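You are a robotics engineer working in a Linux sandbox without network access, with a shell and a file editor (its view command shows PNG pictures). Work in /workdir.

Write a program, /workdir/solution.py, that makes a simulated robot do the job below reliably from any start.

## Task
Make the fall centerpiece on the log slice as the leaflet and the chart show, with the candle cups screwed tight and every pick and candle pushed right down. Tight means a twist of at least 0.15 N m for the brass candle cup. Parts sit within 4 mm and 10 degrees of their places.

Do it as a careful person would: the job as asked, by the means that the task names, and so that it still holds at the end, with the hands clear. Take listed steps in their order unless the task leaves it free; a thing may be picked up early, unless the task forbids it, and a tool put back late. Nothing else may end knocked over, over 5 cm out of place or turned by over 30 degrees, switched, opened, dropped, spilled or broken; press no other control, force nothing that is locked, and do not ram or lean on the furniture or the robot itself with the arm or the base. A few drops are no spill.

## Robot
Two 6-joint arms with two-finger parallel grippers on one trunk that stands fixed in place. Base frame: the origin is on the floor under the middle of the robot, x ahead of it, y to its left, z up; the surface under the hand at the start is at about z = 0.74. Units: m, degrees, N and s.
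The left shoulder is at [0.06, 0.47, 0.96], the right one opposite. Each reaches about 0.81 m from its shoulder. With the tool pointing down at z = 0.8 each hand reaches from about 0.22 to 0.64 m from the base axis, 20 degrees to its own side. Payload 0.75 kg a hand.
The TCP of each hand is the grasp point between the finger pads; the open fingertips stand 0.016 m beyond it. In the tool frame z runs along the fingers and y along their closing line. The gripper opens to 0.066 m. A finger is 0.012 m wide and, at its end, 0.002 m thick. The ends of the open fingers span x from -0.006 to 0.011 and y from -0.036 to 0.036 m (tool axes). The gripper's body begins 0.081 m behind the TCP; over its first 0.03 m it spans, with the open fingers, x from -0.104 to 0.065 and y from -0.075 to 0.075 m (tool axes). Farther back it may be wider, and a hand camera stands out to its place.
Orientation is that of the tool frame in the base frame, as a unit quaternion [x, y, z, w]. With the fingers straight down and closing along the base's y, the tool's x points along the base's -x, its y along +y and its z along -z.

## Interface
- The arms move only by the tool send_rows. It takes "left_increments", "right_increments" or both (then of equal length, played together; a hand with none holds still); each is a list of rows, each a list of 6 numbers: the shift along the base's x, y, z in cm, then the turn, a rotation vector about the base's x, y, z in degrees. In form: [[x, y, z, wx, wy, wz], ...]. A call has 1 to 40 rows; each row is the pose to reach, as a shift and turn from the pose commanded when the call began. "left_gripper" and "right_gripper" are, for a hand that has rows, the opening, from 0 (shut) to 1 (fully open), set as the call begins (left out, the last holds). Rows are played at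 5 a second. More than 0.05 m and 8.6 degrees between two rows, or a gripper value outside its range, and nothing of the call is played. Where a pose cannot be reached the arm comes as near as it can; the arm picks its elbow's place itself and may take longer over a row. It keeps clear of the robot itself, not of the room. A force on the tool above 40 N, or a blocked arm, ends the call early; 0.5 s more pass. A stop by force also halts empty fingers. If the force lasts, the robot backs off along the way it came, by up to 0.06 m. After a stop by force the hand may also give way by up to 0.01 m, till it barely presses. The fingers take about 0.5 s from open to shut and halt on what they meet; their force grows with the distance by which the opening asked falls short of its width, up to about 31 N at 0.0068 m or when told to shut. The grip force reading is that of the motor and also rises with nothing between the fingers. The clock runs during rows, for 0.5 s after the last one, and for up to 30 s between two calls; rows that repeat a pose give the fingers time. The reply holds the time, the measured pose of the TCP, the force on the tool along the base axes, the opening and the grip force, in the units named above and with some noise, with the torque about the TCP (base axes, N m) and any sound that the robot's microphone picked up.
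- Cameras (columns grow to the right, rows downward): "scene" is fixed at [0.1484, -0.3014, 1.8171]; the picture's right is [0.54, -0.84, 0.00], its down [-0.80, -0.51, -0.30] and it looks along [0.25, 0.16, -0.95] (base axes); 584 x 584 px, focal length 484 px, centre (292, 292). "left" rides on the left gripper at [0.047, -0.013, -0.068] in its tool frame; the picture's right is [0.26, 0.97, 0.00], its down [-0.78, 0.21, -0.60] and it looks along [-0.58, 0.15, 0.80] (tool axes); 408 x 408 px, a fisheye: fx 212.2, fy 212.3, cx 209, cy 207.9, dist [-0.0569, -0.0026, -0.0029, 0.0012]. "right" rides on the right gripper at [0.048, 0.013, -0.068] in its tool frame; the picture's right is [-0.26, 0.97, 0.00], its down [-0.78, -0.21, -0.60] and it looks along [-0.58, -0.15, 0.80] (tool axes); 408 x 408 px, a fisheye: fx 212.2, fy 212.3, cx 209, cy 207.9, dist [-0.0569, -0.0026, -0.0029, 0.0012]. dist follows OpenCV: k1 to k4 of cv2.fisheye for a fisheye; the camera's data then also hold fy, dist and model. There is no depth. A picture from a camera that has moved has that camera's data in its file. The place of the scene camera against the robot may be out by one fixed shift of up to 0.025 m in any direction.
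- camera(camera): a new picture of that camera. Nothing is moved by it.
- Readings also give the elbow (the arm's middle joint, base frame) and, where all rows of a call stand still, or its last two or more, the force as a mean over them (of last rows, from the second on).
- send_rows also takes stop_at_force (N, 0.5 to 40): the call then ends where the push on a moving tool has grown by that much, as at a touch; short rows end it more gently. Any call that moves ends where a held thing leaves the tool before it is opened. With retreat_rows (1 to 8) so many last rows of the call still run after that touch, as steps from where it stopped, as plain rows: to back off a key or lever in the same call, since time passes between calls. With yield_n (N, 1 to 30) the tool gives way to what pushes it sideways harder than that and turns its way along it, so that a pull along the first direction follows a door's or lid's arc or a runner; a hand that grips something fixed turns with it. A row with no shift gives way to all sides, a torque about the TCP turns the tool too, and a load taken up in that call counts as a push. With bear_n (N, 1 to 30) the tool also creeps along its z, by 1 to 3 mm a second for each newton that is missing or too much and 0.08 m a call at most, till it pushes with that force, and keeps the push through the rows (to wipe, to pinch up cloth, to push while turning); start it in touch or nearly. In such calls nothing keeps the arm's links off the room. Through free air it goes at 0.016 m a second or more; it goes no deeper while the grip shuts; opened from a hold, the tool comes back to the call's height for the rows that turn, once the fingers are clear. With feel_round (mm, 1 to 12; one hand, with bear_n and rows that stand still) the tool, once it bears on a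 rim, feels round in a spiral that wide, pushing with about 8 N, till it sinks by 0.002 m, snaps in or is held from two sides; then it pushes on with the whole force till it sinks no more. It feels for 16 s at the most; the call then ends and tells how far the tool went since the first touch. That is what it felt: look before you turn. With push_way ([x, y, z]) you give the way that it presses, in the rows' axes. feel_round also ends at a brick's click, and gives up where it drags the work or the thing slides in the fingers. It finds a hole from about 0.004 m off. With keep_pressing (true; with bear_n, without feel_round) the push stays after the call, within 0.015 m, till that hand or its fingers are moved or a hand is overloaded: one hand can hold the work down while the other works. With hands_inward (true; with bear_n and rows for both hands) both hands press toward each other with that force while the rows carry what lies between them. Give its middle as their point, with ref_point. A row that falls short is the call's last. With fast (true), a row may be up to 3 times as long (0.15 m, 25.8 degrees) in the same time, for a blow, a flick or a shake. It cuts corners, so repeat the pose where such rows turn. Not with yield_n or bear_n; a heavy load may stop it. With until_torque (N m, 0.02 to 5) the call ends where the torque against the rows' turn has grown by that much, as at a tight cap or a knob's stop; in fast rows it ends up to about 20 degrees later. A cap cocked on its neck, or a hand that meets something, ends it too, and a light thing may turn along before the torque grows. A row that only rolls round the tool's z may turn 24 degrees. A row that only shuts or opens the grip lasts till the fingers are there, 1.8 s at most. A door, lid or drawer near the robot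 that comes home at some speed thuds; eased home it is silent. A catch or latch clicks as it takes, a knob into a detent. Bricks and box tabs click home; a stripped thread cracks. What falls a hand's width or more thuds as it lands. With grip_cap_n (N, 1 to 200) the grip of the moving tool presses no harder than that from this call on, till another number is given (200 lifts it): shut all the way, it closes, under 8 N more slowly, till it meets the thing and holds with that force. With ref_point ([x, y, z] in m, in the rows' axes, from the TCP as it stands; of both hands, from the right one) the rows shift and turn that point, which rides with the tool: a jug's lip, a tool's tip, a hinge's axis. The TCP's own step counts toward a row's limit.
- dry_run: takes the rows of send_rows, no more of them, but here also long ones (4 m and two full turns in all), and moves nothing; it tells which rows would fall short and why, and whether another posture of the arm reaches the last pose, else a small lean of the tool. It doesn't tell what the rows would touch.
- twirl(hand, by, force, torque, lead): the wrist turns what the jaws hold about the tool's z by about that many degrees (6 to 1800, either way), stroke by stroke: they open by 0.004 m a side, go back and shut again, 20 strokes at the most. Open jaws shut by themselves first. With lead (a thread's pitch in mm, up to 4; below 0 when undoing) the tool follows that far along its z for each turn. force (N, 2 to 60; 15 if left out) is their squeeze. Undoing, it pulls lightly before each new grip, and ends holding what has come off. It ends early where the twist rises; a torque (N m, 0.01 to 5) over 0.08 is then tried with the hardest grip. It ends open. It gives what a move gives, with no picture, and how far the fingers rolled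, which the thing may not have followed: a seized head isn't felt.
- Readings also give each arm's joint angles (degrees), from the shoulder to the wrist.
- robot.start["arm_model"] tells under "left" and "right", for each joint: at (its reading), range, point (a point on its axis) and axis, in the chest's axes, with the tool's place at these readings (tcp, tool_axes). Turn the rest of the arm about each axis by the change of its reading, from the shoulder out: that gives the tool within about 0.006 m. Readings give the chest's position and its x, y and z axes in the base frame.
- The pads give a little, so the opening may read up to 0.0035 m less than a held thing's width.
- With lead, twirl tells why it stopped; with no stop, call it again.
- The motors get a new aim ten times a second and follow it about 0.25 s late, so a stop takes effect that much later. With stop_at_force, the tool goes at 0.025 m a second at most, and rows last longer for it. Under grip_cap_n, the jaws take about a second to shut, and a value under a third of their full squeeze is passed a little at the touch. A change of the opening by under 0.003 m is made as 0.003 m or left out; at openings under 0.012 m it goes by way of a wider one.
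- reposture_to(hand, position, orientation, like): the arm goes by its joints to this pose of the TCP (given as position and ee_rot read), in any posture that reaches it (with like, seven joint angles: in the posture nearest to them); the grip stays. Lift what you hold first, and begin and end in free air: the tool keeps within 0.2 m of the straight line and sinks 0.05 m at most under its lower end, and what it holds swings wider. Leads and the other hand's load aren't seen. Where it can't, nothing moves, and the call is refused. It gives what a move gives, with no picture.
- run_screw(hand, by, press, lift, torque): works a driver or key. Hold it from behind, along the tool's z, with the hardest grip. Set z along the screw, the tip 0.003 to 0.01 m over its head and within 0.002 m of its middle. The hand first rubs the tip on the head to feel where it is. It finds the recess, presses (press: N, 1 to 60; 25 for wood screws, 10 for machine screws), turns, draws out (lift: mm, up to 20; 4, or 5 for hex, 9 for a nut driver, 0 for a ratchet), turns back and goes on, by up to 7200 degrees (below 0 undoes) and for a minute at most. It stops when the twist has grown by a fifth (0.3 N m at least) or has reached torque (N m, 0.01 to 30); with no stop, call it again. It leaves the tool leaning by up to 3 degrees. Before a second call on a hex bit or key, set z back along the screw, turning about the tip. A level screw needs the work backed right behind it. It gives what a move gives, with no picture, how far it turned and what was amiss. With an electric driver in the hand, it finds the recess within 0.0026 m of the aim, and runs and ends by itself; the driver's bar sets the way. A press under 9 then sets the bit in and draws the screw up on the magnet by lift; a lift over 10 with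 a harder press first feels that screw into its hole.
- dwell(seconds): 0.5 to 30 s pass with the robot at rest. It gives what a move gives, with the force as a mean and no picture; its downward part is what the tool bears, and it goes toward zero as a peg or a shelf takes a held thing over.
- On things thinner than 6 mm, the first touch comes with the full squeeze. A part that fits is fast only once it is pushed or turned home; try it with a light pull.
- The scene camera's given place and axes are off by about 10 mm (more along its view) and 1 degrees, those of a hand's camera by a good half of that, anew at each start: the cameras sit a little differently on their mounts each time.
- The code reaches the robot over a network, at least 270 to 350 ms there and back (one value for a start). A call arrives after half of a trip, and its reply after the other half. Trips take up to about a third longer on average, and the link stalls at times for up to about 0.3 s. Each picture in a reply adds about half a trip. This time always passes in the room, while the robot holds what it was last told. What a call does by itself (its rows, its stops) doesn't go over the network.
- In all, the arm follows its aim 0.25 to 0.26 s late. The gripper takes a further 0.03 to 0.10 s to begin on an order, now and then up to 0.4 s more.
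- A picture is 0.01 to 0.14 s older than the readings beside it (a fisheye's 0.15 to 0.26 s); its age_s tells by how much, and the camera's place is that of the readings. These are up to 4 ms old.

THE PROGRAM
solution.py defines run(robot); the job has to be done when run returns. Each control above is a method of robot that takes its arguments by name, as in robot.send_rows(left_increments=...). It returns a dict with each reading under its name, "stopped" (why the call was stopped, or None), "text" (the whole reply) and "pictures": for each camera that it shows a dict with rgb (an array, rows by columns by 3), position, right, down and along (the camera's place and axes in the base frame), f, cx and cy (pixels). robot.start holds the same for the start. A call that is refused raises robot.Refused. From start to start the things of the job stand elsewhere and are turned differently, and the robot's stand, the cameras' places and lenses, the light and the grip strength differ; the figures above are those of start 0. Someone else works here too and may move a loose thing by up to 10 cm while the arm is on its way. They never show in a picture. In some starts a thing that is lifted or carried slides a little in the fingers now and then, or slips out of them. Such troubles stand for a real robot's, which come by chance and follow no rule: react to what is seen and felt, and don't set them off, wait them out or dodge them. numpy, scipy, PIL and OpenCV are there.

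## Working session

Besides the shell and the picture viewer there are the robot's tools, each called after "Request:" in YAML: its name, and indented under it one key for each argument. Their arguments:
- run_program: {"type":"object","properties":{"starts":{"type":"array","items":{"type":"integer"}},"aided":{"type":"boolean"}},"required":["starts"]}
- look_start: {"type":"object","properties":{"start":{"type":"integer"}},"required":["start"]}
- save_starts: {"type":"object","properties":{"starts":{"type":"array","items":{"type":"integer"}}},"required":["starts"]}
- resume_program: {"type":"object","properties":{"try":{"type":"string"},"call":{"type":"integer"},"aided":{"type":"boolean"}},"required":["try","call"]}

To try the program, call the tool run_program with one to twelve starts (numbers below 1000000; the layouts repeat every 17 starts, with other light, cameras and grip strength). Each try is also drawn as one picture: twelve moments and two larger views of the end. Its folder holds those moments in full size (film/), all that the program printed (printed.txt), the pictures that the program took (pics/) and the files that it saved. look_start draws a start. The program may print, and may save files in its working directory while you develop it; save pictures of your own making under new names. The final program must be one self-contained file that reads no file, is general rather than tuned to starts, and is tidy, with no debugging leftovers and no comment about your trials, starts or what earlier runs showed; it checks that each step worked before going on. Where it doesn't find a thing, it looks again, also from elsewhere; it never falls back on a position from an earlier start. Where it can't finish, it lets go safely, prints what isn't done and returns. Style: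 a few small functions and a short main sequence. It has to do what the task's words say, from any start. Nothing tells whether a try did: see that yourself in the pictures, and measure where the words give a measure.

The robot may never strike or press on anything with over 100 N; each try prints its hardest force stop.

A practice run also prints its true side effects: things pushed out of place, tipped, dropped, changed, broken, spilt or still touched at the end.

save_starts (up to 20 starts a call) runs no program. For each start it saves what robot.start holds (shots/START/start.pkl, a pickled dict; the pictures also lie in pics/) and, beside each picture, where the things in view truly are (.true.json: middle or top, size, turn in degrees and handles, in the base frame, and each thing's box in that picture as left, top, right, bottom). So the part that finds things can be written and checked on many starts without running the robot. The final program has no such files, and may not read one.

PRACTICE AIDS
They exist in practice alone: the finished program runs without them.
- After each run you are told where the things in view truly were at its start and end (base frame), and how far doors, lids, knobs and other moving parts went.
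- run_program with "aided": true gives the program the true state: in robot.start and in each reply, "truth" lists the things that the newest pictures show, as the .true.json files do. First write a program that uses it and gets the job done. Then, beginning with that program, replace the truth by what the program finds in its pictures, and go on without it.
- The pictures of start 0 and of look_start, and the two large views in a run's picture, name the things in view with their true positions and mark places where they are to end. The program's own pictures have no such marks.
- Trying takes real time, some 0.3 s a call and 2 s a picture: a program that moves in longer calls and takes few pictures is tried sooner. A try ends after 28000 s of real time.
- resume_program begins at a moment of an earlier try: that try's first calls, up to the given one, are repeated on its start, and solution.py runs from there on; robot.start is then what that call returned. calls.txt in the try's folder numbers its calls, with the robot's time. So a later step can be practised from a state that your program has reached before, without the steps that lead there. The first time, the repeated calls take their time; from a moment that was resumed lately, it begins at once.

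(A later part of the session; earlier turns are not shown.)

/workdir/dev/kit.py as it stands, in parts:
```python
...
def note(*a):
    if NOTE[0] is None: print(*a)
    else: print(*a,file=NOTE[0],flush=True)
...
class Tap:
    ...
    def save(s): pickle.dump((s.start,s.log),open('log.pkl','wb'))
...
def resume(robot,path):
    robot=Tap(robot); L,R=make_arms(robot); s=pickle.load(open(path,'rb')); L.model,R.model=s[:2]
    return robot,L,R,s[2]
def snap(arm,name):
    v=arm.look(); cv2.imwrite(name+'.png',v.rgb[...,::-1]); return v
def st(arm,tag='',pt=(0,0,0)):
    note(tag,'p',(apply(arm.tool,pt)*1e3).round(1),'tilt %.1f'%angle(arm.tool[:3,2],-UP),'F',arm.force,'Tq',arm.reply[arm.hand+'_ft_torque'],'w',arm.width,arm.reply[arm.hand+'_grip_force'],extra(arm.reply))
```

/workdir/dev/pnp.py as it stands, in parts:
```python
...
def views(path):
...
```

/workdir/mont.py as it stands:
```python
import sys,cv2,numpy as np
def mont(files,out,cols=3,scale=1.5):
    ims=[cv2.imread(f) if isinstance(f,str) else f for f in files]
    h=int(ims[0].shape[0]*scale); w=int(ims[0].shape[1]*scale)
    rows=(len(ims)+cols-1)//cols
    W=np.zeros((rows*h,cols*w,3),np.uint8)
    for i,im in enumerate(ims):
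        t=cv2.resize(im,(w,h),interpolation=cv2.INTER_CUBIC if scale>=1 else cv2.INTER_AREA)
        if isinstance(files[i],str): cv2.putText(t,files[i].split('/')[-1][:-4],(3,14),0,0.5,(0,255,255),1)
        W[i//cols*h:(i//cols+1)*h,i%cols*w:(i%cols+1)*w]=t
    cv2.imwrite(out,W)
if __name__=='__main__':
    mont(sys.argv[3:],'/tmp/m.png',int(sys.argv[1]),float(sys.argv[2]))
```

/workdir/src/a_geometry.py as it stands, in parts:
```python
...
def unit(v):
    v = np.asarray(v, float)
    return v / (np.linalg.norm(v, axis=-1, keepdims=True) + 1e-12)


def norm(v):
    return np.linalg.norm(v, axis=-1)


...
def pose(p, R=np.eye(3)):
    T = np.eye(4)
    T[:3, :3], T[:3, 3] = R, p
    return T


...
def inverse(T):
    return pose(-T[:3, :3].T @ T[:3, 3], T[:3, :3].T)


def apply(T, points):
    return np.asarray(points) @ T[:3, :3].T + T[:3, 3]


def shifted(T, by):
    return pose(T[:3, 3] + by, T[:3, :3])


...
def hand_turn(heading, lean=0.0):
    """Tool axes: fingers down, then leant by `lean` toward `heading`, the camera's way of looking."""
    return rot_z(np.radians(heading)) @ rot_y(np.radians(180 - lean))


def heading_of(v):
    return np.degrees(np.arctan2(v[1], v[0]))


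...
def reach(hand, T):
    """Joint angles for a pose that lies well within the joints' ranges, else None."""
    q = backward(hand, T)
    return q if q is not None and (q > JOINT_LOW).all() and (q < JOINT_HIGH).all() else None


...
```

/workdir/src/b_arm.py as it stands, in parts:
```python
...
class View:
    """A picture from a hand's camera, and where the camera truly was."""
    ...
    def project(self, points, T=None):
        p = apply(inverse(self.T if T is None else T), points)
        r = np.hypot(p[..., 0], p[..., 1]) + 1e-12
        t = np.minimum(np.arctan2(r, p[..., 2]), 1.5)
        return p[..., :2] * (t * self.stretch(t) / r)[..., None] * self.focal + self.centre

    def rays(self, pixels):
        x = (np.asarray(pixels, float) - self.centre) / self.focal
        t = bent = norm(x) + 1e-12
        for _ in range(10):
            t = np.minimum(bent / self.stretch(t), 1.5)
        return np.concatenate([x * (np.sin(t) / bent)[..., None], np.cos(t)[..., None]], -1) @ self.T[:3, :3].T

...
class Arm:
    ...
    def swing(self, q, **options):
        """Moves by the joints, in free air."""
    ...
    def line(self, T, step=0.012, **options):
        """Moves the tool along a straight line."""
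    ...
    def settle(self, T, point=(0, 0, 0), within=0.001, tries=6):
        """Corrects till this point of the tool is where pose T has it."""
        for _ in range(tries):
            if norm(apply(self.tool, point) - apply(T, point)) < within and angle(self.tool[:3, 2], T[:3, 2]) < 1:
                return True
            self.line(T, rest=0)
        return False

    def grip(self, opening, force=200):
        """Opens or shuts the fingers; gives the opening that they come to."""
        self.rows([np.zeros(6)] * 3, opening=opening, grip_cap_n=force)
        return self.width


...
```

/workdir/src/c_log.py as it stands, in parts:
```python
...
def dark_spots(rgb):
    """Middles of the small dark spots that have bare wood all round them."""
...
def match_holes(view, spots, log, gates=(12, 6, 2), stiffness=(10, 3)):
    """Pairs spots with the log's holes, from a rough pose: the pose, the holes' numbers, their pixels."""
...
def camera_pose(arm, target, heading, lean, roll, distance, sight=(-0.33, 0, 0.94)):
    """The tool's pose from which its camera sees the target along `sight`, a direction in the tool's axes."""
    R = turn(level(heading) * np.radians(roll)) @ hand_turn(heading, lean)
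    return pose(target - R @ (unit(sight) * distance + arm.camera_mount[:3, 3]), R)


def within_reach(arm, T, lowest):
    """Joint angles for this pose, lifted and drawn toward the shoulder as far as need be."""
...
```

View /tmp/m.png

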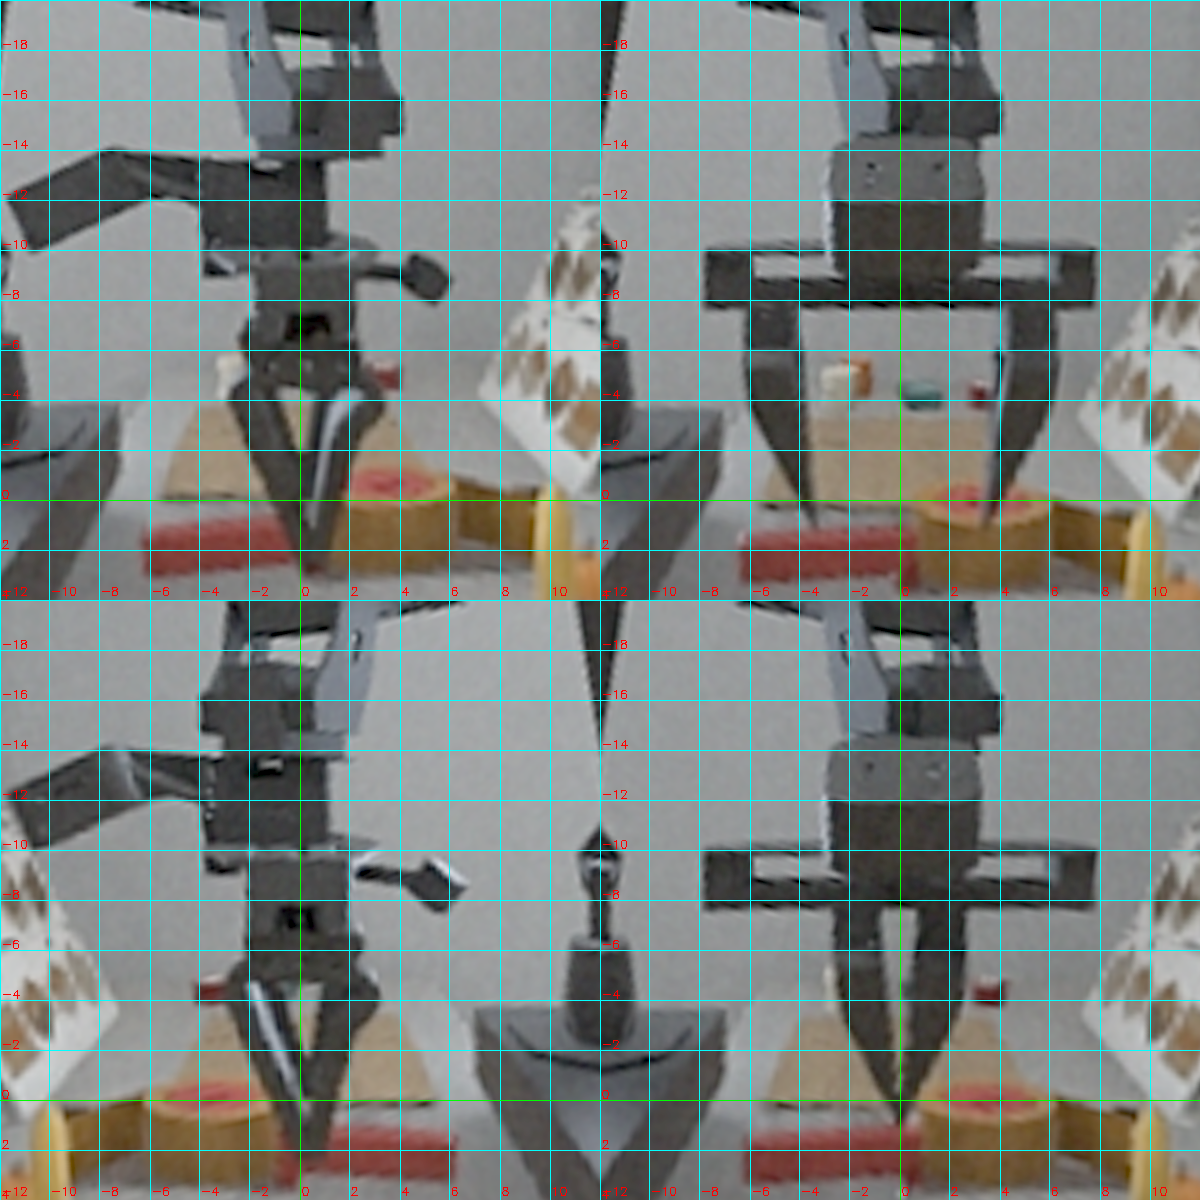

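```bash
cd /workdir; cat >> dev/kit.py <<'E'
def save_views(views,path):
    pickle.dump([dict(hand=v.arm.hand,q=v.q,rgb=v.rgb,focal=v.focal,centre=v.centre,dist=v.dist,tool=v.tool,T=v.T,told=v.told) for v in views],open(path,'wb'))
def load_views(path):
    out=[]
    for d in pickle.load(open(path,'rb')):
        v=View.__new__(View); v.__dict__.update(d); out.append(v)
    return out
def ortho(v,x0,x1,y0,y1,z,res=0.001):
    xs=np.arange(x1,x0,-res); ys=np.arange(y1,y0,-res)
    P=np.zeros((len(xs),len(ys),3)); P[...,0]=xs[:,None]; P[...,1]=ys[None]; P[...,2]=z
    px=v.project(P).astype(np.float32)
    return cv2.remap(v.rgb,px[...,0],px[...,1],cv2.INTER_CUBIC)[...,::-1].copy()
def crop(v,p,half=0.04,n=300,up=UP):
    d=unit(p-v.T[:3,3]); a=np.cross(d,up)
    if norm(a)<0.2: a=np.cross(d,[1,0,0])
    a=unit(a); b=np.cross(d,a); s=np.linspace(-half,half,n)
    P=p+s[None,:,None]*a+s[:,None,None]*b
    px=v.project(P).astype(np.float32)
    return cv2.remap(v.rgb,px[...,0],px[...,1],cv2.INTER_CUBIC)[...,::-1].copy()
def sheet(ims,cols,path='/tmp/m.png'):
    ims=list(ims)+[np.zeros_like(ims[0])]*(-len(ims)%cols)
    cv2.imwrite(path,np.vstack([np.hstack(ims[i:i+cols]) for i in range(0,len(ims),cols)]))
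E
cat > solution.py <<'E'
import sys; sys.path.insert(0,'/workdir/dev')
from kit import *
def run(robot):
    robot,L,R,log=resume(robot,'/workdir/runs/006_start0/state.pkl'); views=[]
    try:
        note(log)
        c=log[:3,3]
        for hd,ln,d in ((40,0,0.15),(0,10,0.13),(90,10,0.13),(40,30,0.14),(-40,-10,0.14)):
            q=within_reach(R,camera_pose(R,c,hd,ln,0,d),0.83); R.swing(q,rest=3); views.append(snap(R,'a%d'%len(views)))
        R.line(shifted(R.tool,UP*0.1))
        for p,hd in (((0.25,-0.25),60),((0.25,-0.35),60),((0.25,-0.3),100),((0.3,-0.3),20)):
            q=within_reach(R,camera_pose(R,np.r_[p,0.74],hd,0,0,0.22),0.9); R.swing(q,rest=3); views.append(snap(R,'a%d'%len(views)))
        for p,hd in (((0.24,0.12),-60),((0.24,0.12),-100),((0.24,0.12),-20)):
            q=within_reach(L,camera_pose(L,np.r_[p,0.74],hd,0,0,0.22),0.9); L.swing(q,rest=3); views.append(snap(L,'a%d'%len(views)))
        save_views(views,'views.pkl')
    finally: robot.save()
E
```

```text
(no output)
```

Request:
resume_program:
  try: "006_start0"
  call: 74
  aided: true

```text
start 0: the program crashed; ended at 184 s after 6 calls; force stops 0; side effects: none; picture: runs/011_start0/film.png
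truly, at the start (base frame, m): drilled log slice middle [0.369, -0.123, 0.76], turned -94.0 degrees; green hydrangea pick middle [0.4, -0.348, 0.783], turned -90.0 degrees; orange pumpkin pick middle [0.4, -0.42, 0.782], turned -43.0 degrees; red rose pick middle [0.398, -0.492, 0.777], turned 4.0 degrees; pine cone pick middle [0.327, -0.347, 0.787], turned 51.0 degrees; orange pumpkin pick middle [0.287, -0.5, 0.774], turned 1.0 degrees; white rose pick middle [0.329, -0.421, 0.777], turned 145.0 degrees; white rose pick middle [0.33, 0.098, 0.777], turned -168.0 degrees; orange pumpkin pick middle [0.508, 0.307, 0.774], turned 43.0 degrees; pine cone pick middle [0.4, 0.097, 0.787], turned -74.0 degrees; red rose pick middle [0.241, 0.294, 0.753], turned 104.0 degrees; orange pumpkin pick middle [0.328, 0.17, 0.782], turned 20.0 degrees; green hydrangea pick middle [0.4, 0.17, 0.783], turned 67.0 degrees; little chalk sign middle [0.471, 0.17, 0.782], turned -90.0 degrees; yellow taper candle middle [0.472, -0.42, 0.807], turned -90.0 degrees; yellow taper candle middle [0.472, 0.098, 0.807], turned -90.0 degrees
truly, at the end (base frame, m): drilled log slice middle [0.369, -0.123, 0.76], turned -94.0 degrees; green hydrangea pick middle [0.4, -0.348, 0.783], turned -90.0 degrees; orange pumpkin pick middle [0.4, -0.42, 0.782], turned -43.0 degrees; red rose pick middle [0.398, -0.492, 0.777], turned 4.0 degrees; pine cone pick middle [0.327, -0.347, 0.787], turned 51.0 degrees; orange pumpkin pick middle [0.287, -0.5, 0.774], turned 1.0 degrees; white rose pick middle [0.329, -0.421, 0.777], turned 145.0 degrees; white rose pick middle [0.33, 0.098, 0.777], turned -168.0 degrees; orange pumpkin pick middle [0.508, 0.307, 0.774], turned 43.0 degrees; pine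 cone pick middle [0.4, 0.097, 0.787], turned -74.0 degrees; red rose pick middle [0.241, 0.294, 0.753], turned 104.0 degrees; orange pumpkin pick middle [0.328, 0.17, 0.782], turned 20.0 degrees; green hydrangea pick middle [0.4, 0.17, 0.783], turned 67.0 degrees; little chalk sign middle [0.471, 0.17, 0.782], turned -90.0 degrees; yellow taper candle middle [0.472, -0.42, 0.807], turned -90.0 degrees; yellow taper candle middle [0.472, 0.098, 0.807], turned -90.0 degrees
Traceback (most recent call last):
  File "solution.py", line 9, in run
    q=within_reach(R,camera_pose(R,c,hd,ln,0,d),0.83); R.swing(q,rest=3); views.append(snap(R,'a%d'%len(views)))
                                                       ~~~~~~~^^^^^^^^^^
  File "/workdir/src/b_arm.py", line 121, in swing
    poses = [forward(self.hand, start + s * (q - start)) for s in np.linspace(0, 1, 11)]
                                             ~~^~~~~~~
TypeError: unsupported operand type(s) for -: 'NoneType' and 'float'
```

```bash
cd /workdir; cat > solution.py <<'E'
import sys; sys.path.insert(0,'/workdir/dev')
from kit import *
def run(robot):
    robot,L,R,log=resume(robot,'/workdir/runs/006_start0/state.pkl'); views=[]
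    def go(A,T,z):
        q=within_reach(A,T,z)
        if q is not None: A.swing(q,rest=3); views.append(snap(A,'a%d'%len(views)))
    try:
        note(log)
        c=log[:3,3]
        for hd,ln,d in ((40,0,0.15),(0,10,0.13),(90,10,0.13),(40,20,0.14),(-40,-10,0.14),(120,0,0.13)):
            go(R,camera_pose(R,c,hd,ln,0,d),0.83)
        R.line(shifted(R.tool,UP*0.1))
        for p,hd in (((0.25,-0.25),60),((0.25,-0.35),60),((0.25,-0.3),100),((0.3,-0.3),20)):
            go(R,camera_pose(R,np.r_[p,0.74],hd,0,0,0.22),0.9)
        for p,hd in (((0.24,0.12),-60),((0.24,0.12),-100),((0.24,0.12),-20)):
            go(L,camera_pose(L,np.r_[p,0.74],hd,0,0,0.22),0.9)
        save_views(views,'views.pkl')
    finally: robot.save()
E
```

```text
(no output)
```

Request:
resume_program:
  try: "006_start0"
  call: 74
  aided: true

```text
start 0: the program ran to its end; ended at 239 s after 27 calls; force stops 0; side effects: none; picture: runs/012_start0/film.png
truly, at the start (base frame, m): drilled log slice middle [0.369, -0.123, 0.76], turned -94.0 degrees; green hydrangea pick middle [0.4, -0.348, 0.783], turned -90.0 degrees; orange pumpkin pick middle [0.4, -0.42, 0.782], turned -43.0 degrees; red rose pick middle [0.398, -0.492, 0.777], turned 4.0 degrees; pine cone pick middle [0.327, -0.347, 0.787], turned 51.0 degrees; orange pumpkin pick middle [0.287, -0.5, 0.774], turned 1.0 degrees; white rose pick middle [0.329, -0.421, 0.777], turned 145.0 degrees; white rose pick middle [0.33, 0.098, 0.777], turned -168.0 degrees; orange pumpkin pick middle [0.508, 0.307, 0.774], turned 43.0 degrees; pine cone pick middle [0.4, 0.097, 0.787], turned -74.0 degrees; red rose pick middle [0.241, 0.294, 0.753], turned 104.0 degrees; orange pumpkin pick middle [0.328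, 0.17, 0.782], turned 20.0 degrees; green hydrangea pick middle [0.4, 0.17, 0.783], turned 67.0 degrees; little chalk sign middle [0.471, 0.17, 0.782], turned -90.0 degrees; yellow taper candle middle [0.472, -0.42, 0.807], turned -90.0 degrees; yellow taper candle middle [0.472, 0.098, 0.807], turned -90.0 degrees
truly, at the end (base frame, m): drilled log slice middle [0.369, -0.123, 0.76], turned -94.0 degrees; green hydrangea pick middle [0.4, -0.348, 0.783], turned -90.0 degrees; orange pumpkin pick middle [0.4, -0.42, 0.782], turned -43.0 degrees; red rose pick middle [0.398, -0.492, 0.777], turned 4.0 degrees; pine cone pick middle [0.327, -0.347, 0.787], turned 51.0 degrees; orange pumpkin pick middle [0.287, -0.5, 0.774], turned 1.0 degrees; white rose pick middle [0.329, -0.421, 0.777], turned 145.0 degrees; white rose pick middle [0.33, 0.098, 0.777], turned -168.0 degrees; orange pumpkin pick middle [0.508, 0.307, 0.774], turned 43.0 degrees; pine cone pick middle [0.4, 0.097, 0.787], turned -74.0 degrees; red rose pick middle [0.241, 0.294, 0.753], turned 104.0 degrees; orange pumpkin pick middle [0.328, 0.17, 0.782], turned 20.0 degrees; green hydrangea pick middle [0.4, 0.17, 0.783], turned 67.0 degrees; little chalk sign middle [0.471, 0.17, 0.782], turned -90.0 degrees; yellow taper candle middle [0.472, -0.42, 0.807], turned -90.0 degrees; yellow taper candle middle [0.472, 0.098, 0.807], turned -90.0 degrees
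```

```bash
cd /workdir; cat runs/012_start0/notes.txt; python3 mont.py 4 1 $(ls -v runs/012_start0/a*.png)
```

```text
[[ 0.998   0.0636  0.      0.3687]
 [-0.0636  0.998   0.     -0.1209]
 [ 0.      0.      1.      0.78  ]
 [ 0.      0.      0.      1.    ]]
```

View /tmp/m.png

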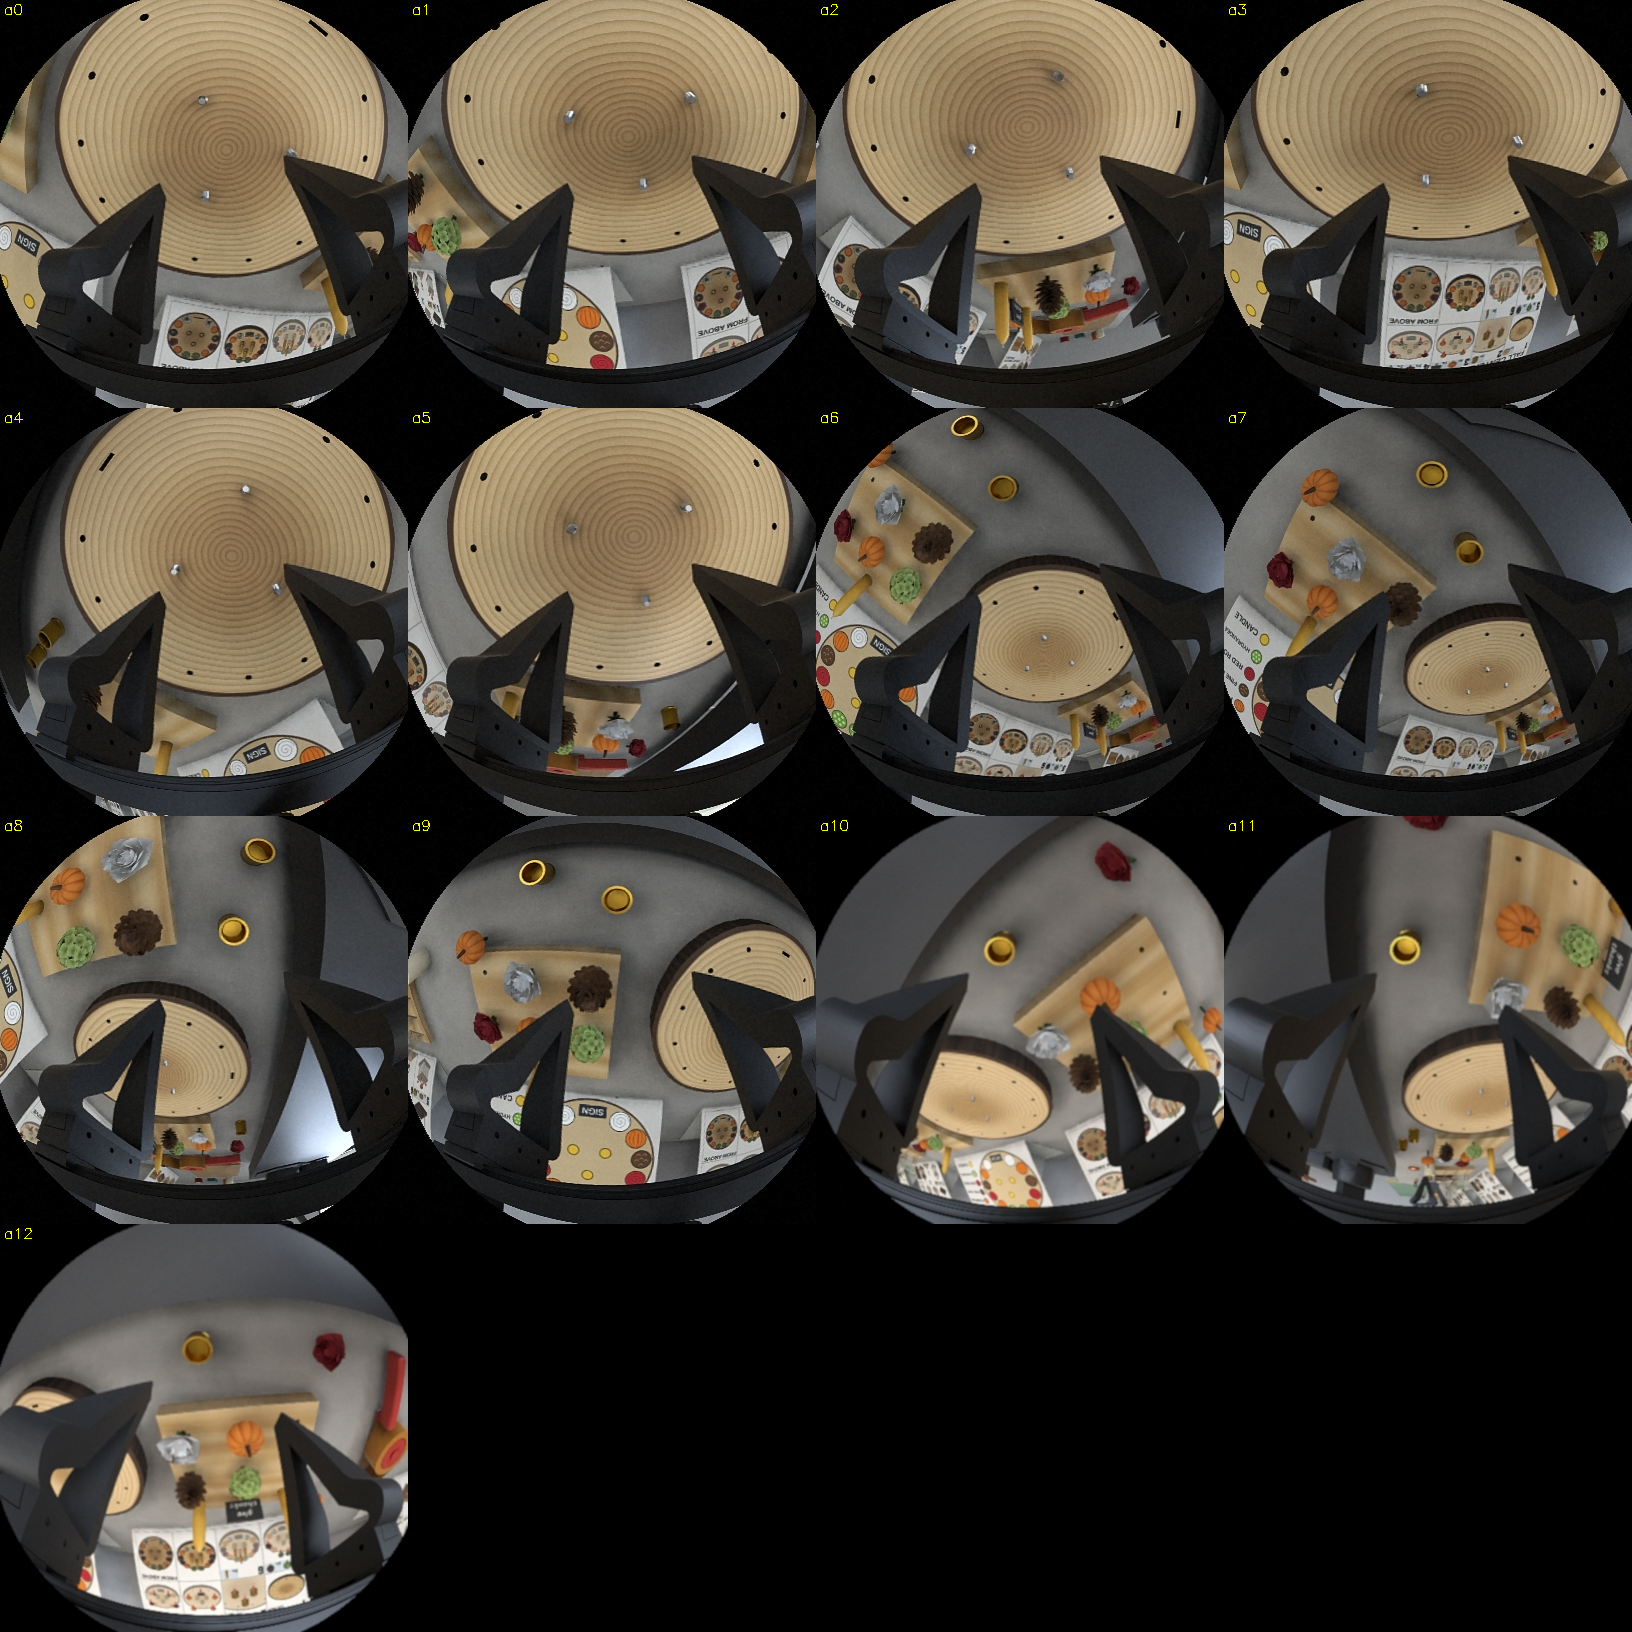

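```bash
cd /workdir; cat > /tmp/g.py <<'E'
import sys; sys.path.insert(0,'/workdir/dev')
from kit import *
V=load_views('runs/012_start0/views.pkl')
log=pickle.load(open('runs/006_start0/state.pkl','rb'))[2]
def tri(obs):
    A=np.zeros((3,3)); b=np.zeros(3)
    for i,px in obs:
        d=V[i].rays(px); M=np.eye(3)-np.outer(d,d); A+=M; b+=M@V[i].T[:3,3]
    p=np.linalg.solve(A,b); return p,[ (V[i].project(p)-px).round(1) for i,px in obs]
print(tri([(6,(187,79)),(7,(245,141)),(8,(234,113)),(9,(209,83))]))
print(tri([(6,(149,17)),(7,(208,66)),(8,(259,34)),(9,(125,55))]))
print(tri([(10,(183,132)),(11,(181,130)),(12,(198,125))]))
ims=[]
for a in (0,120,240):
  for v in V[:6]:
    p=apply(log,[0.045*np.cos(np.radians(a)),0.045*np.sin(np.radians(a)),0]); 
    lg,h,_=match_holes(v,dark_spots(v.rgb),log)
    im=crop(v,p,0.015,240)
    for z in (0,0.005,0.01):
        d=unit(p-v.T[:3,3]); aa=unit(np.cross(d,UP)) if norm(np.cross(d,UP))>0.2 else unit(np.cross(d,[1,0,0])); bb=np.cross(d,aa); q=UP*z
        cv2.circle(im,(int(120+q@aa*8000),int(120+q@bb*8000)),2,(0,0,255),-1)
    ims.append(im)
sheet(ims,6)
E
python3 /tmp/g.py
```

```text
(array([ 0.2414, -0.3286,  0.7722]), [array([ 0.1, -0.1]), array([-0.2,  0.4]), array([-0.7,  0.1]), array([-0.1, -1. ])])
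(array([ 0.2107, -0.4154,  0.7764]), [array([-0.1,  0.1]), array([-0.2, -0.2]), array([0.5, 0.2]), array([0. , 0.2])])
(array([0.2257, 0.1311, 0.7753]), [array([1.3, 0.1]), array([-0.3,  1. ]), array([ 0.2, -0.9])])
```

View /tmp/m.png

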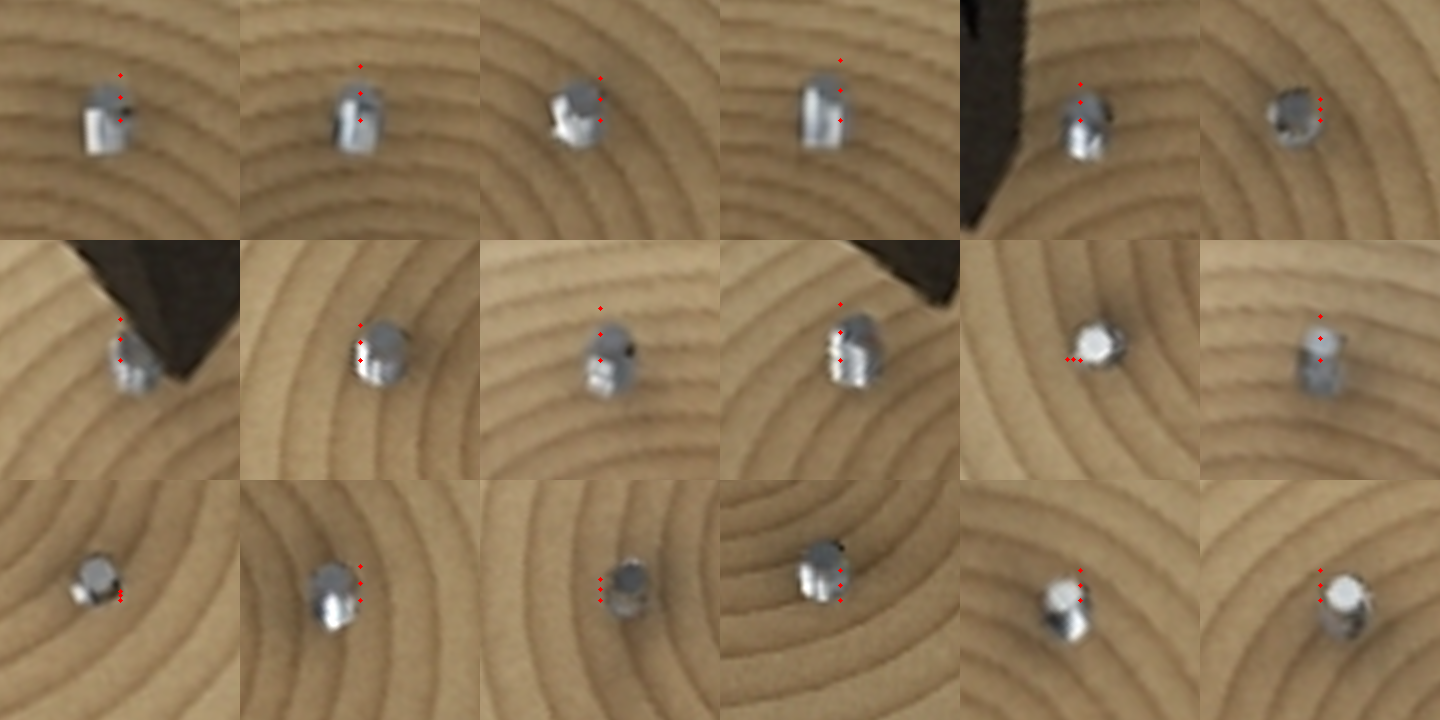

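```bash
cd /workdir; cat > /tmp/g.py <<'E'
import sys; sys.path.insert(0,'/workdir/dev')
from kit import *
V=load_views('runs/012_start0/views.pkl')
log=pickle.load(open('runs/006_start0/state.pkl','rb'))[2]
for a in (0,120,240):
  A=np.zeros((3,3)); b=np.zeros(3)
  for i,v in enumerate(V[:6]):
    if a==120 and i==0: continue
    lg,h,_=match_holes(v,dark_spots(v.rgb),log)
    p=apply(lg,[0.042*np.cos(np.radians(a)),0.042*np.sin(np.radians(a)),0.004]); u=v.project(p)
    f=v.rgb.astype(float); w=np.clip((f[...,2]/(f[...,0]+1)-0.65)/0.25,0,1); yy,xx=np.mgrid[:408,:408]; w*=np.hypot(xx-u[0],yy-u[1])<10
    c=np.array([(w*xx).sum(),(w*yy).sum()])/w.sum()
    d=v.rays(c)@lg[:3,:3]; o=apply(inverse(lg),v.T[:3,3]); M=np.eye(3)-np.outer(d,d); A+=M; b+=M@o
    if a==0: print(len(h),(apply(lg,[0,0,0])-log[:3,3])*1e3)
  p=np.linalg.solve(A,b); print(a,p*1e3,norm(p[:2]),heading_of(p))
ims=[crop(V[i],np.array(p),0.03,300) for i,p in ((4,(0.2414,-0.3286,0.757)),(6,(0.2414,-0.3286,0.757)),(7,(0.2414,-0.3286,0.757)),(8,(0.2414,-0.3286,0.757)),(5,(0.2257,0.1311,0.757)),(6,(0.2107,-0.4154,0.757)),(9,(0.2107,-0.4154,0.757)),(12,(0.2257,0.1311,0.757)))]
sheet(ims,4)
E
python3 /tmp/g.py
```

```text
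10 [ 0.5306  0.2953 -0.2944]
6 [ 0.2142 -0.1135 -0.3948]
7 [ 0.7252  0.2856 -0.532 ]
8 [ 0.1812  0.369  -0.508 ]
9 [ 0.371  -0.1874 -0.5959]
8 [ 0.2617  0.807  -0.4163]
0 [41.76    0.1023  3.477 ] 0.04176009936212617 0.1403502102944297
120 [-21.2843  36.6864   3.2274] 0.04241361719855139 120.12095270330889
240 [-21.3105 -36.1753   3.5729] 0.04198559778885572 -120.50190407035593
```

View /tmp/m.png

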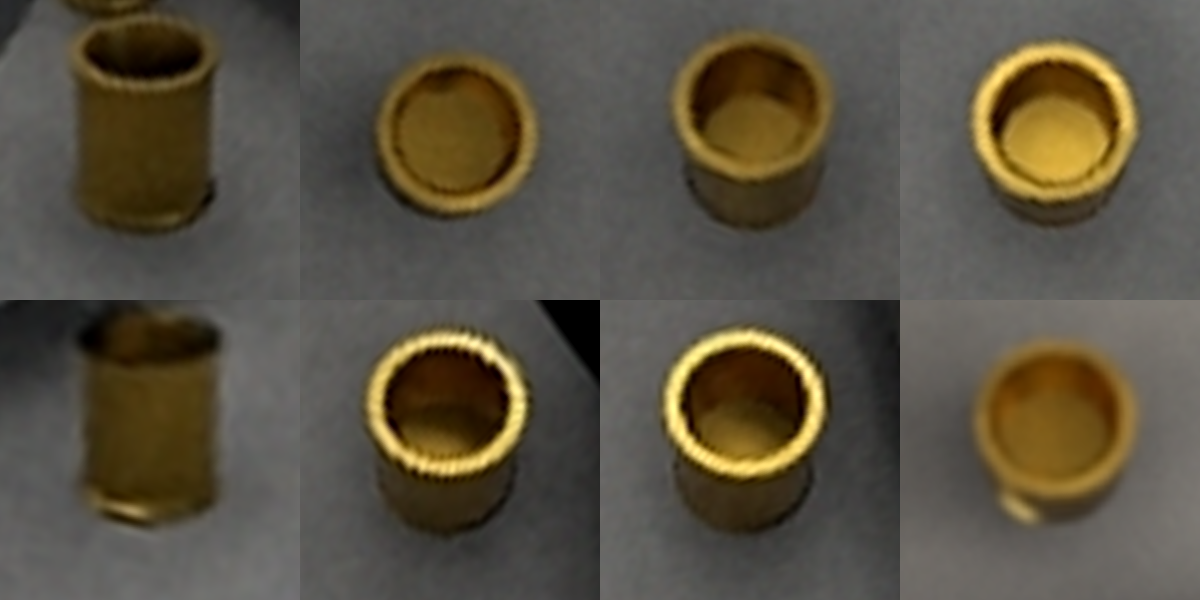

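```bash
cd /workdir; cat > solution.py <<'E'
import sys; sys.path.insert(0,'/workdir/dev')
from kit import *
def run(robot):
    robot,L,R,log=resume(robot,'/workdir/runs/006_start0/state.pkl'); views=[]
    try:
        cup=np.array([0.2414,-0.3286,0.74]); stud=apply(log,[-0.021,-0.0364,0])
        T=pose(cup+UP*0.027,hand_turn(40)); R.swing(reach('right',shifted(T,UP*0.12)),opening=0.05); R.line(shifted(T,UP*0.03)); R.settle(shifted(T,UP*0.03)); views.append(snap(R,'a0')); R.line(T); R.settle(T); st(R,'at')
        R.grip(0); st(R,'grip'); R.line(shifted(T,UP*0.12),rest=3); views.append(snap(R,'a1'))
        L.swing(within_reach(L,camera_pose(L,stud+UP*0.02,-70,20,0,0.22),0.86),rest=3)
        T=pose(stud+UP*0.027,hand_turn(40)); R.swing(reach('right',shifted(T,UP*0.06))); R.line(shifted(T,UP*0.014)); R.settle(shifted(T,UP*0.014)); st(R,'above'); note('want',T[:3,3]); views.append(snap(R,'a2')); views.append(snap(L,'a3'))
        note('CALL',robot.n)
        for d in (0.010,0.007,0.004,0.001,-0.002):
            R.line(shifted(T,UP*d),rest=3); st(R,'d%.3f'%d)
            if R.force[2]>8: break
        views.append(snap(L,'a4'))
        for i in range(3):
            r=R.do('twirl',hand='right',by=720,force=15,torque=0.2,lead=1); st(R,'twirl'); note(r['time_s']); views.append(snap(L,'a%d'%(5+i)))
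        R.aim=R.q.copy(); R.grip(0.05); R.line(shifted(R.tool,UP*0.06),rest=3); views.append(snap(L,'a8')); views.append(snap(R,'a9'))
        save_views(views,'views.pkl')
    finally: robot.save()
E
```

```text
(no output)
```

Request:
resume_program:
  try: "006_start0"
  call: 74
  aided: true

```text
start 0: the program ran to its end; ended at 285 s after 46 calls; force stops 0; side effects: none; picture: runs/013_start0/film.png
truly, at the start (base frame, m): drilled log slice middle [0.369, -0.123, 0.76], turned -94.0 degrees; green hydrangea pick middle [0.4, -0.348, 0.783], turned -90.0 degrees; orange pumpkin pick middle [0.4, -0.42, 0.782], turned -43.0 degrees; red rose pick middle [0.398, -0.492, 0.777], turned 4.0 degrees; pine cone pick middle [0.327, -0.347, 0.787], turned 51.0 degrees; orange pumpkin pick middle [0.287, -0.5, 0.774], turned 1.0 degrees; white rose pick middle [0.329, -0.421, 0.777], turned 145.0 degrees; white rose pick middle [0.33, 0.098, 0.777], turned -168.0 degrees; orange pumpkin pick middle [0.508, 0.307, 0.774], turned 43.0 degrees; pine cone pick middle [0.4, 0.097, 0.787], turned -74.0 degrees; red rose pick middle [0.241, 0.294, 0.753], turned 104.0 degrees; orange pumpkin pick middle [0.328, 0.17, 0.782], turned 20.0 degrees; green hydrangea pick middle [0.4, 0.17, 0.783], turned 67.0 degrees; little chalk sign middle [0.471, 0.17, 0.782], turned -90.0 degrees; yellow taper candle middle [0.472, -0.42, 0.807], turned -90.0 degrees; yellow taper candle middle [0.472, 0.098, 0.807], turned -90.0 degrees
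truly, at the end (base frame, m): drilled log slice middle [0.369, -0.123, 0.76], turned -94.0 degrees; green hydrangea pick middle [0.4, -0.348, 0.783], turned -90.0 degrees; orange pumpkin pick middle [0.4, -0.42, 0.782], turned -43.0 degrees; red rose pick middle [0.398, -0.492, 0.777], turned 4.0 degrees; pine cone pick middle [0.327, -0.347, 0.787], turned 51.0 degrees; orange pumpkin pick middle [0.287, -0.5, 0.774], turned 1.0 degrees; white rose pick middle [0.329, -0.421, 0.777], turned 145.0 degrees; white rose pick middle [0.33, 0.098, 0.777], turned -168.0 degrees; orange pumpkin pick middle [0.508, 0.307, 0.774], turned 43.0 degrees; red rose pick middle [0.241, 0.294, 0.753], turned 104.0 degrees; orange pumpkin pick middle [0.328, 0.17, 0.782], turned 20.0 degrees; green hydrangea pick middle [0.4, 0.17, 0.783], turned 67.0 degrees; little chalk sign middle [0.471, 0.17, 0.782], turned -90.0 degrees; yellow taper candle middle [0.472, -0.42, 0.807], turned -90.0 degrees; yellow taper candle middle [0.472, 0.098, 0.807], turned -90.0 degrees; yellow taper candle middle [0.472, 0.242, 0.807], turned -90.0 degrees
```

```bash
cd /workdir; cat runs/013_start0/notes.txt; python3 mont.py 5 0.8 $(ls -v runs/013_start0/a*.png)
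```

```text
at p [ 239.7 -329.5  766.3] tilt 0.4 F [-0.7 -0.4  1.7] Tq [-0.02, -0.03, -0.01] w 0.05 0.0 
grip p [ 239.4 -329.9  766.4] tilt 0.6 F [-2.5 -0.3  0.2] Tq [0.03, -0.02, 0.03] w 0.0268 31.7 
above p [ 326.3 -203.8  879.1] tilt 0.3 F [-1.4 -0.9 -0.4] Tq [-0.03, 0.03, 0.03] w 0.0268 31.1 right hand out of reach, approached as far as the arm can: row 1 (row 1: the arm would meet the other arm; short by 0.007 m and 0.0 degrees)
want [ 0.3454 -0.1559  0.807 ]
CALL 30
d0.010 p [ 326.4 -203.6  879.2] tilt 0.2 F [-1.4 -0.6 -0.3] Tq [-0.02, 0.02, 0.04] w 0.0268 31.3 right hand out of reach, approached as far as the arm can: row 1 (row 1: the arm would meet the other arm; short by 0.008 m and 0.0 degrees)
d0.007 p [ 326.4 -203.5  879.2] tilt 0.2 F [-1.1 -1.4 -0.5] Tq [0.0, 0.01, 0.07] w 0.0268 31.2 right hand out of reach, approached as far as the arm can: row 1 (row 1: the arm would meet the other arm; short by 0.008 m and 0.0 degrees)
d0.004 p [ 326.4 -203.3  879.2] tilt 0.2 F [-0.9 -1.5 -0.4] Tq [0.0, -0.02, 0.0] w 0.0268 30.8 right hand out of reach, approached as far as the arm can: row 1 (row 1: the arm would meet the other arm; short by 0.007 m and 0.0 degrees)
d0.001 p [ 326.5 -203.2  879.2] tilt 0.2 F [-0.7 -1.2 -0.8] Tq [0.03, -0.02, 0.03] w 0.0268 31.7 right hand out of reach, approached as far as the arm can: row 1 (row 1: the arm would meet the other arm; short by 0.007 m and 0.0 degrees)
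d-0.002 p [ 326.5 -203.1  879.2] tilt 0.2 F [-1.2 -1.7  0.5] Tq [0.0, 0.0, 0.06] w 0.0268 31.0 right hand out of reach, approached as far as the arm can: row 1 (row 1: the arm would meet the other arm; short by 0.007 m and 0.0 degrees)
   [37 stopped: the grip shut on nothing]
twirl p [ 329.2 -201.2  837.4] tilt 0.2 F [0.3 0.  1.1] Tq [0.02, 0.04, 0.02] w 0.0 24.2 fingers rolled: 150.0 | strokes: 2 | stopped: the grip shut on nothing
273.8
   [39 stopped: the jaws are shut, and hold nothing]
twirl p [ 329.1 -201.2  837.2] tilt 0.2 F [-1.  -0.1  0.4] Tq [0.0, 0.02, 0.0] w 0.0 24.0 fingers rolled: 0.0 | strokes: 0 | stopped: the jaws are shut, and hold nothing
276.7
   [41 stopped: the jaws are shut, and hold nothing]
twirl p [ 329.2 -201.2  837.1] tilt 0.2 F [-0.4 -0.4  0. ] Tq [-0.04, 0.04, -0.02] w 0.0 24.2 fingers rolled: 0.0 | strokes: 0 | stopped: the jaws are shut, and hold nothing
279.6
```

View /tmp/m.png

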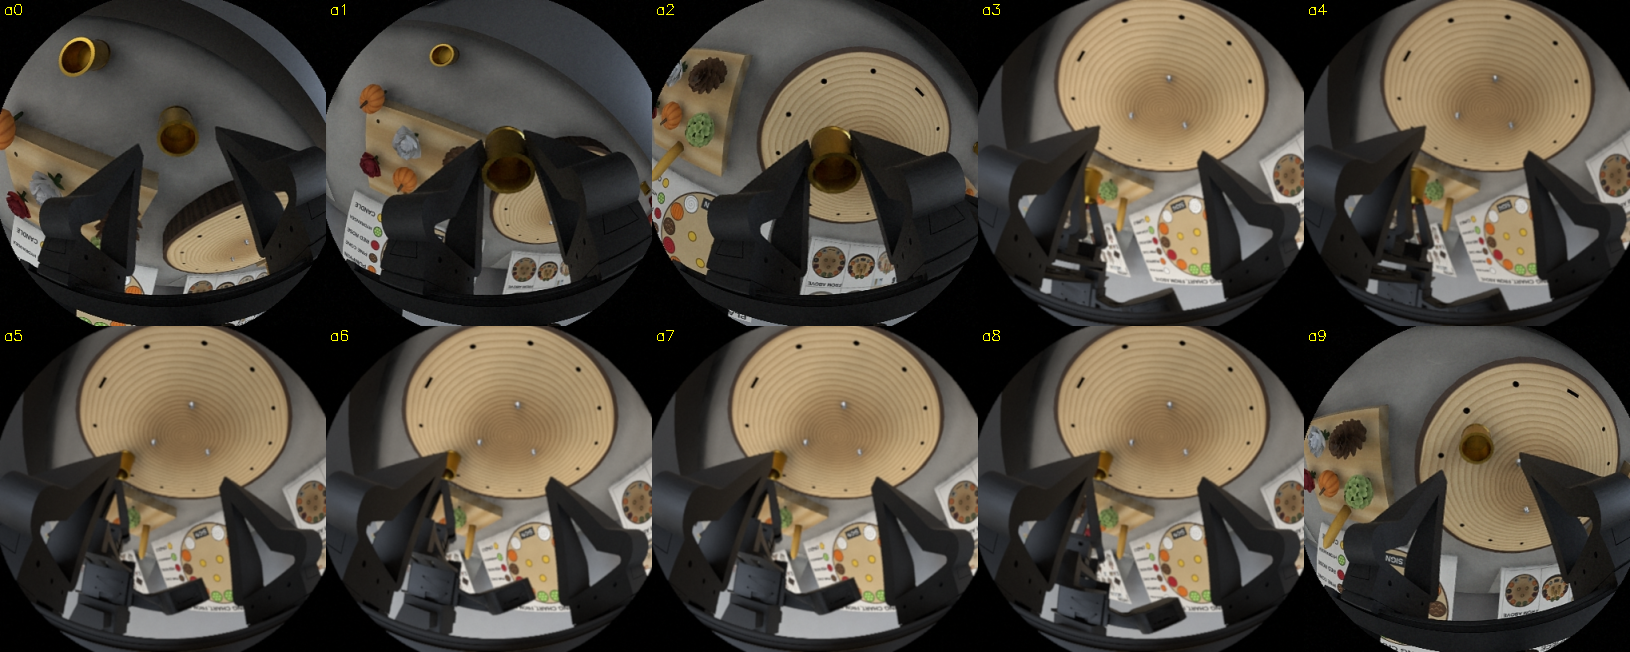

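```bash
cd /workdir; sed -i 's/camera_pose(L,stud+UP\*0.02,-70,20,0,0.22),0.86)/pose([0.33,0.10,0.86],hand_turn(-88,25)),0.86)/' solution.py; sed -i 's/L.swing(within_reach(L,pose/L.swing(within_reach(L,pose/' solution.py; sed -i 's/views=\[\]$/views=[]; L.grip(0.066)/' solution.py; grep -n "L.swing" solution.py
```

```text
9:        L.swing(within_reach(L,pose([0.33,0.10,0.86],hand_turn(-88,25)),0.86),rest=3)
```

Request:
resume_program:
  try: "006_start0"
  call: 74
  aided: true

```text
start 0: the program ran to its end; ended at 361 s after 39 calls; force stops 0; side effects: none; picture: runs/014_start0/film.png
truly, at the start (base frame, m): drilled log slice middle [0.369, -0.123, 0.76], turned -94.0 degrees; green hydrangea pick middle [0.4, -0.348, 0.783], turned -90.0 degrees; orange pumpkin pick middle [0.4, -0.42, 0.782], turned -43.0 degrees; red rose pick middle [0.398, -0.492, 0.777], turned 4.0 degrees; pine cone pick middle [0.327, -0.347, 0.787], turned 51.0 degrees; orange pumpkin pick middle [0.287, -0.5, 0.774], turned 1.0 degrees; white rose pick middle [0.329, -0.421, 0.777], turned 145.0 degrees; white rose pick middle [0.33, 0.098, 0.777], turned -168.0 degrees; orange pumpkin pick middle [0.508, 0.307, 0.774], turned 43.0 degrees; pine cone pick middle [0.4, 0.097, 0.787], turned -74.0 degrees; red rose pick middle [0.241, 0.294, 0.753], turned 104.0 degrees; orange pumpkin pick middle [0.328, 0.17, 0.782], turned 20.0 degrees; green hydrangea pick middle [0.4, 0.17, 0.783], turned 67.0 degrees; little chalk sign middle [0.471, 0.17, 0.782], turned -90.0 degrees; yellow taper candle middle [0.472, -0.42, 0.807], turned -90.0 degrees; yellow taper candle middle [0.472, 0.098, 0.807], turned -90.0 degrees
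truly, at the end (base frame, m): drilled log slice middle [0.365, -0.124, 0.76], turned -95.0 degrees; green hydrangea pick middle [0.4, -0.348, 0.783], turned -90.0 degrees; orange pumpkin pick middle [0.4, -0.42, 0.782], turned -43.0 degrees; red rose pick middle [0.398, -0.492, 0.777], turned 4.0 degrees; pine cone pick middle [0.327, -0.347, 0.787], turned 51.0 degrees; orange pumpkin pick middle [0.287, -0.5, 0.774], turned 1.0 degrees; white rose pick middle [0.329, -0.421, 0.777], turned 145.0 degrees; white rose pick middle [0.33, 0.098, 0.777], turned -168.0 degrees; orange pumpkin pick middle [0.508, 0.307, 0.774], turned 43.0 degrees; pine cone pick middle [0.4, 0.097, 0.787], turned -74.0 degrees; red rose pick middle [0.241, 0.294, 0.753], turned 104.0 degrees; orange pumpkin pick middle [0.328, 0.17, 0.782], turned 20.0 degrees; green hydrangea pick middle [0.4, 0.17, 0.783], turned 67.0 degrees; little chalk sign middle [0.471, 0.17, 0.782], turned -90.0 degrees; yellow taper candle middle [0.472, -0.42, 0.807], turned -90.0 degrees; yellow taper candle middle [0.472, 0.098, 0.807], turned -90.0 degrees
```

```bash
cd /workdir; cat runs/014_start0/notes.txt; python3 mont.py 4 1 $(ls -v runs/014_start0/a[2-9].png)
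```

```text
at p [ 240.8 -329.2  766.5] tilt 0.2 F [-1.6 -1.8 -0.1] Tq [0.07, -0.02, -0.03] w 0.05 0.1 
grip p [ 241.  -329.   766.5] tilt 0.2 F [-0.7 -0.6  3.7] Tq [0.01, 0.11, -0.05] w 0.0268 30.8 
above p [ 345.5 -156.2  820.1] tilt 0.2 F [-0.9  0.4 -3.4] Tq [0.0, -0.01, -0.08] w 0.0268 31.0 
want [ 0.3454 -0.1559  0.807 ]
CALL 23
d0.010 p [ 344.8 -158.2  813.2] tilt 0.3 F [-0.5 -1.3 -0.4] Tq [0.04, 0.05, 0.03] w 0.0268 31.2 
d0.007 p [ 345.1 -158.3  812.5] tilt 0.3 F [-1.7 -1.2  0. ] Tq [-0.02, 0.03, 0.06] w 0.0268 31.1 
d0.004 p [ 345.  -156.6  808.7] tilt 0.2 F [-1.4 -1.  -0.4] Tq [0.01, -0.04, 0.01] w 0.0268 31.5 
d0.001 p [ 345.1 -156.   808. ] tilt 0.2 F [-1.8 -2.1  2.7] Tq [-0.04, 0.06, 0.02] w 0.0268 31.2 
d-0.002 p [ 346.2 -155.2  807.6] tilt 0.2 F [ 0.7 -0.6 12.3] Tq [-0.13, 0.06, -0.01] w 0.0268 30.9 
twirl p [ 345.9 -154.2  794.1] tilt 1.0 F [-2.3 -1.1  0.3] Tq [-0.02, -0.01, -0.01] w 0.066 0.2 fingers rolled: 720.0 | strokes: 6
279.2
   [32 stopped: the twist at the wrist rose to the torque asked for]
twirl p [ 343.4 -154.6  792.9] tilt 1.3 F [ 0.9  1.3 -0.4] Tq [-0.02, 0.01, 0.0] w 0.066 0.1 fingers rolled: 521.0 | strokes: 6 | stopped: the twist at the wrist rose to the torque asked for
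338.4
   [34 stopped: the twist at the wrist rose to the torque asked for]
twirl p [ 345.7 -157.   793.6] tilt 1.7 F [-1.1  0.  -0.2] Tq [0.01, 0.02, -0.01] w 0.0414 0.1 fingers rolled: 54.0 | strokes: 2 | stopped: the twist at the wrist rose to the torque asked for
355.5
```

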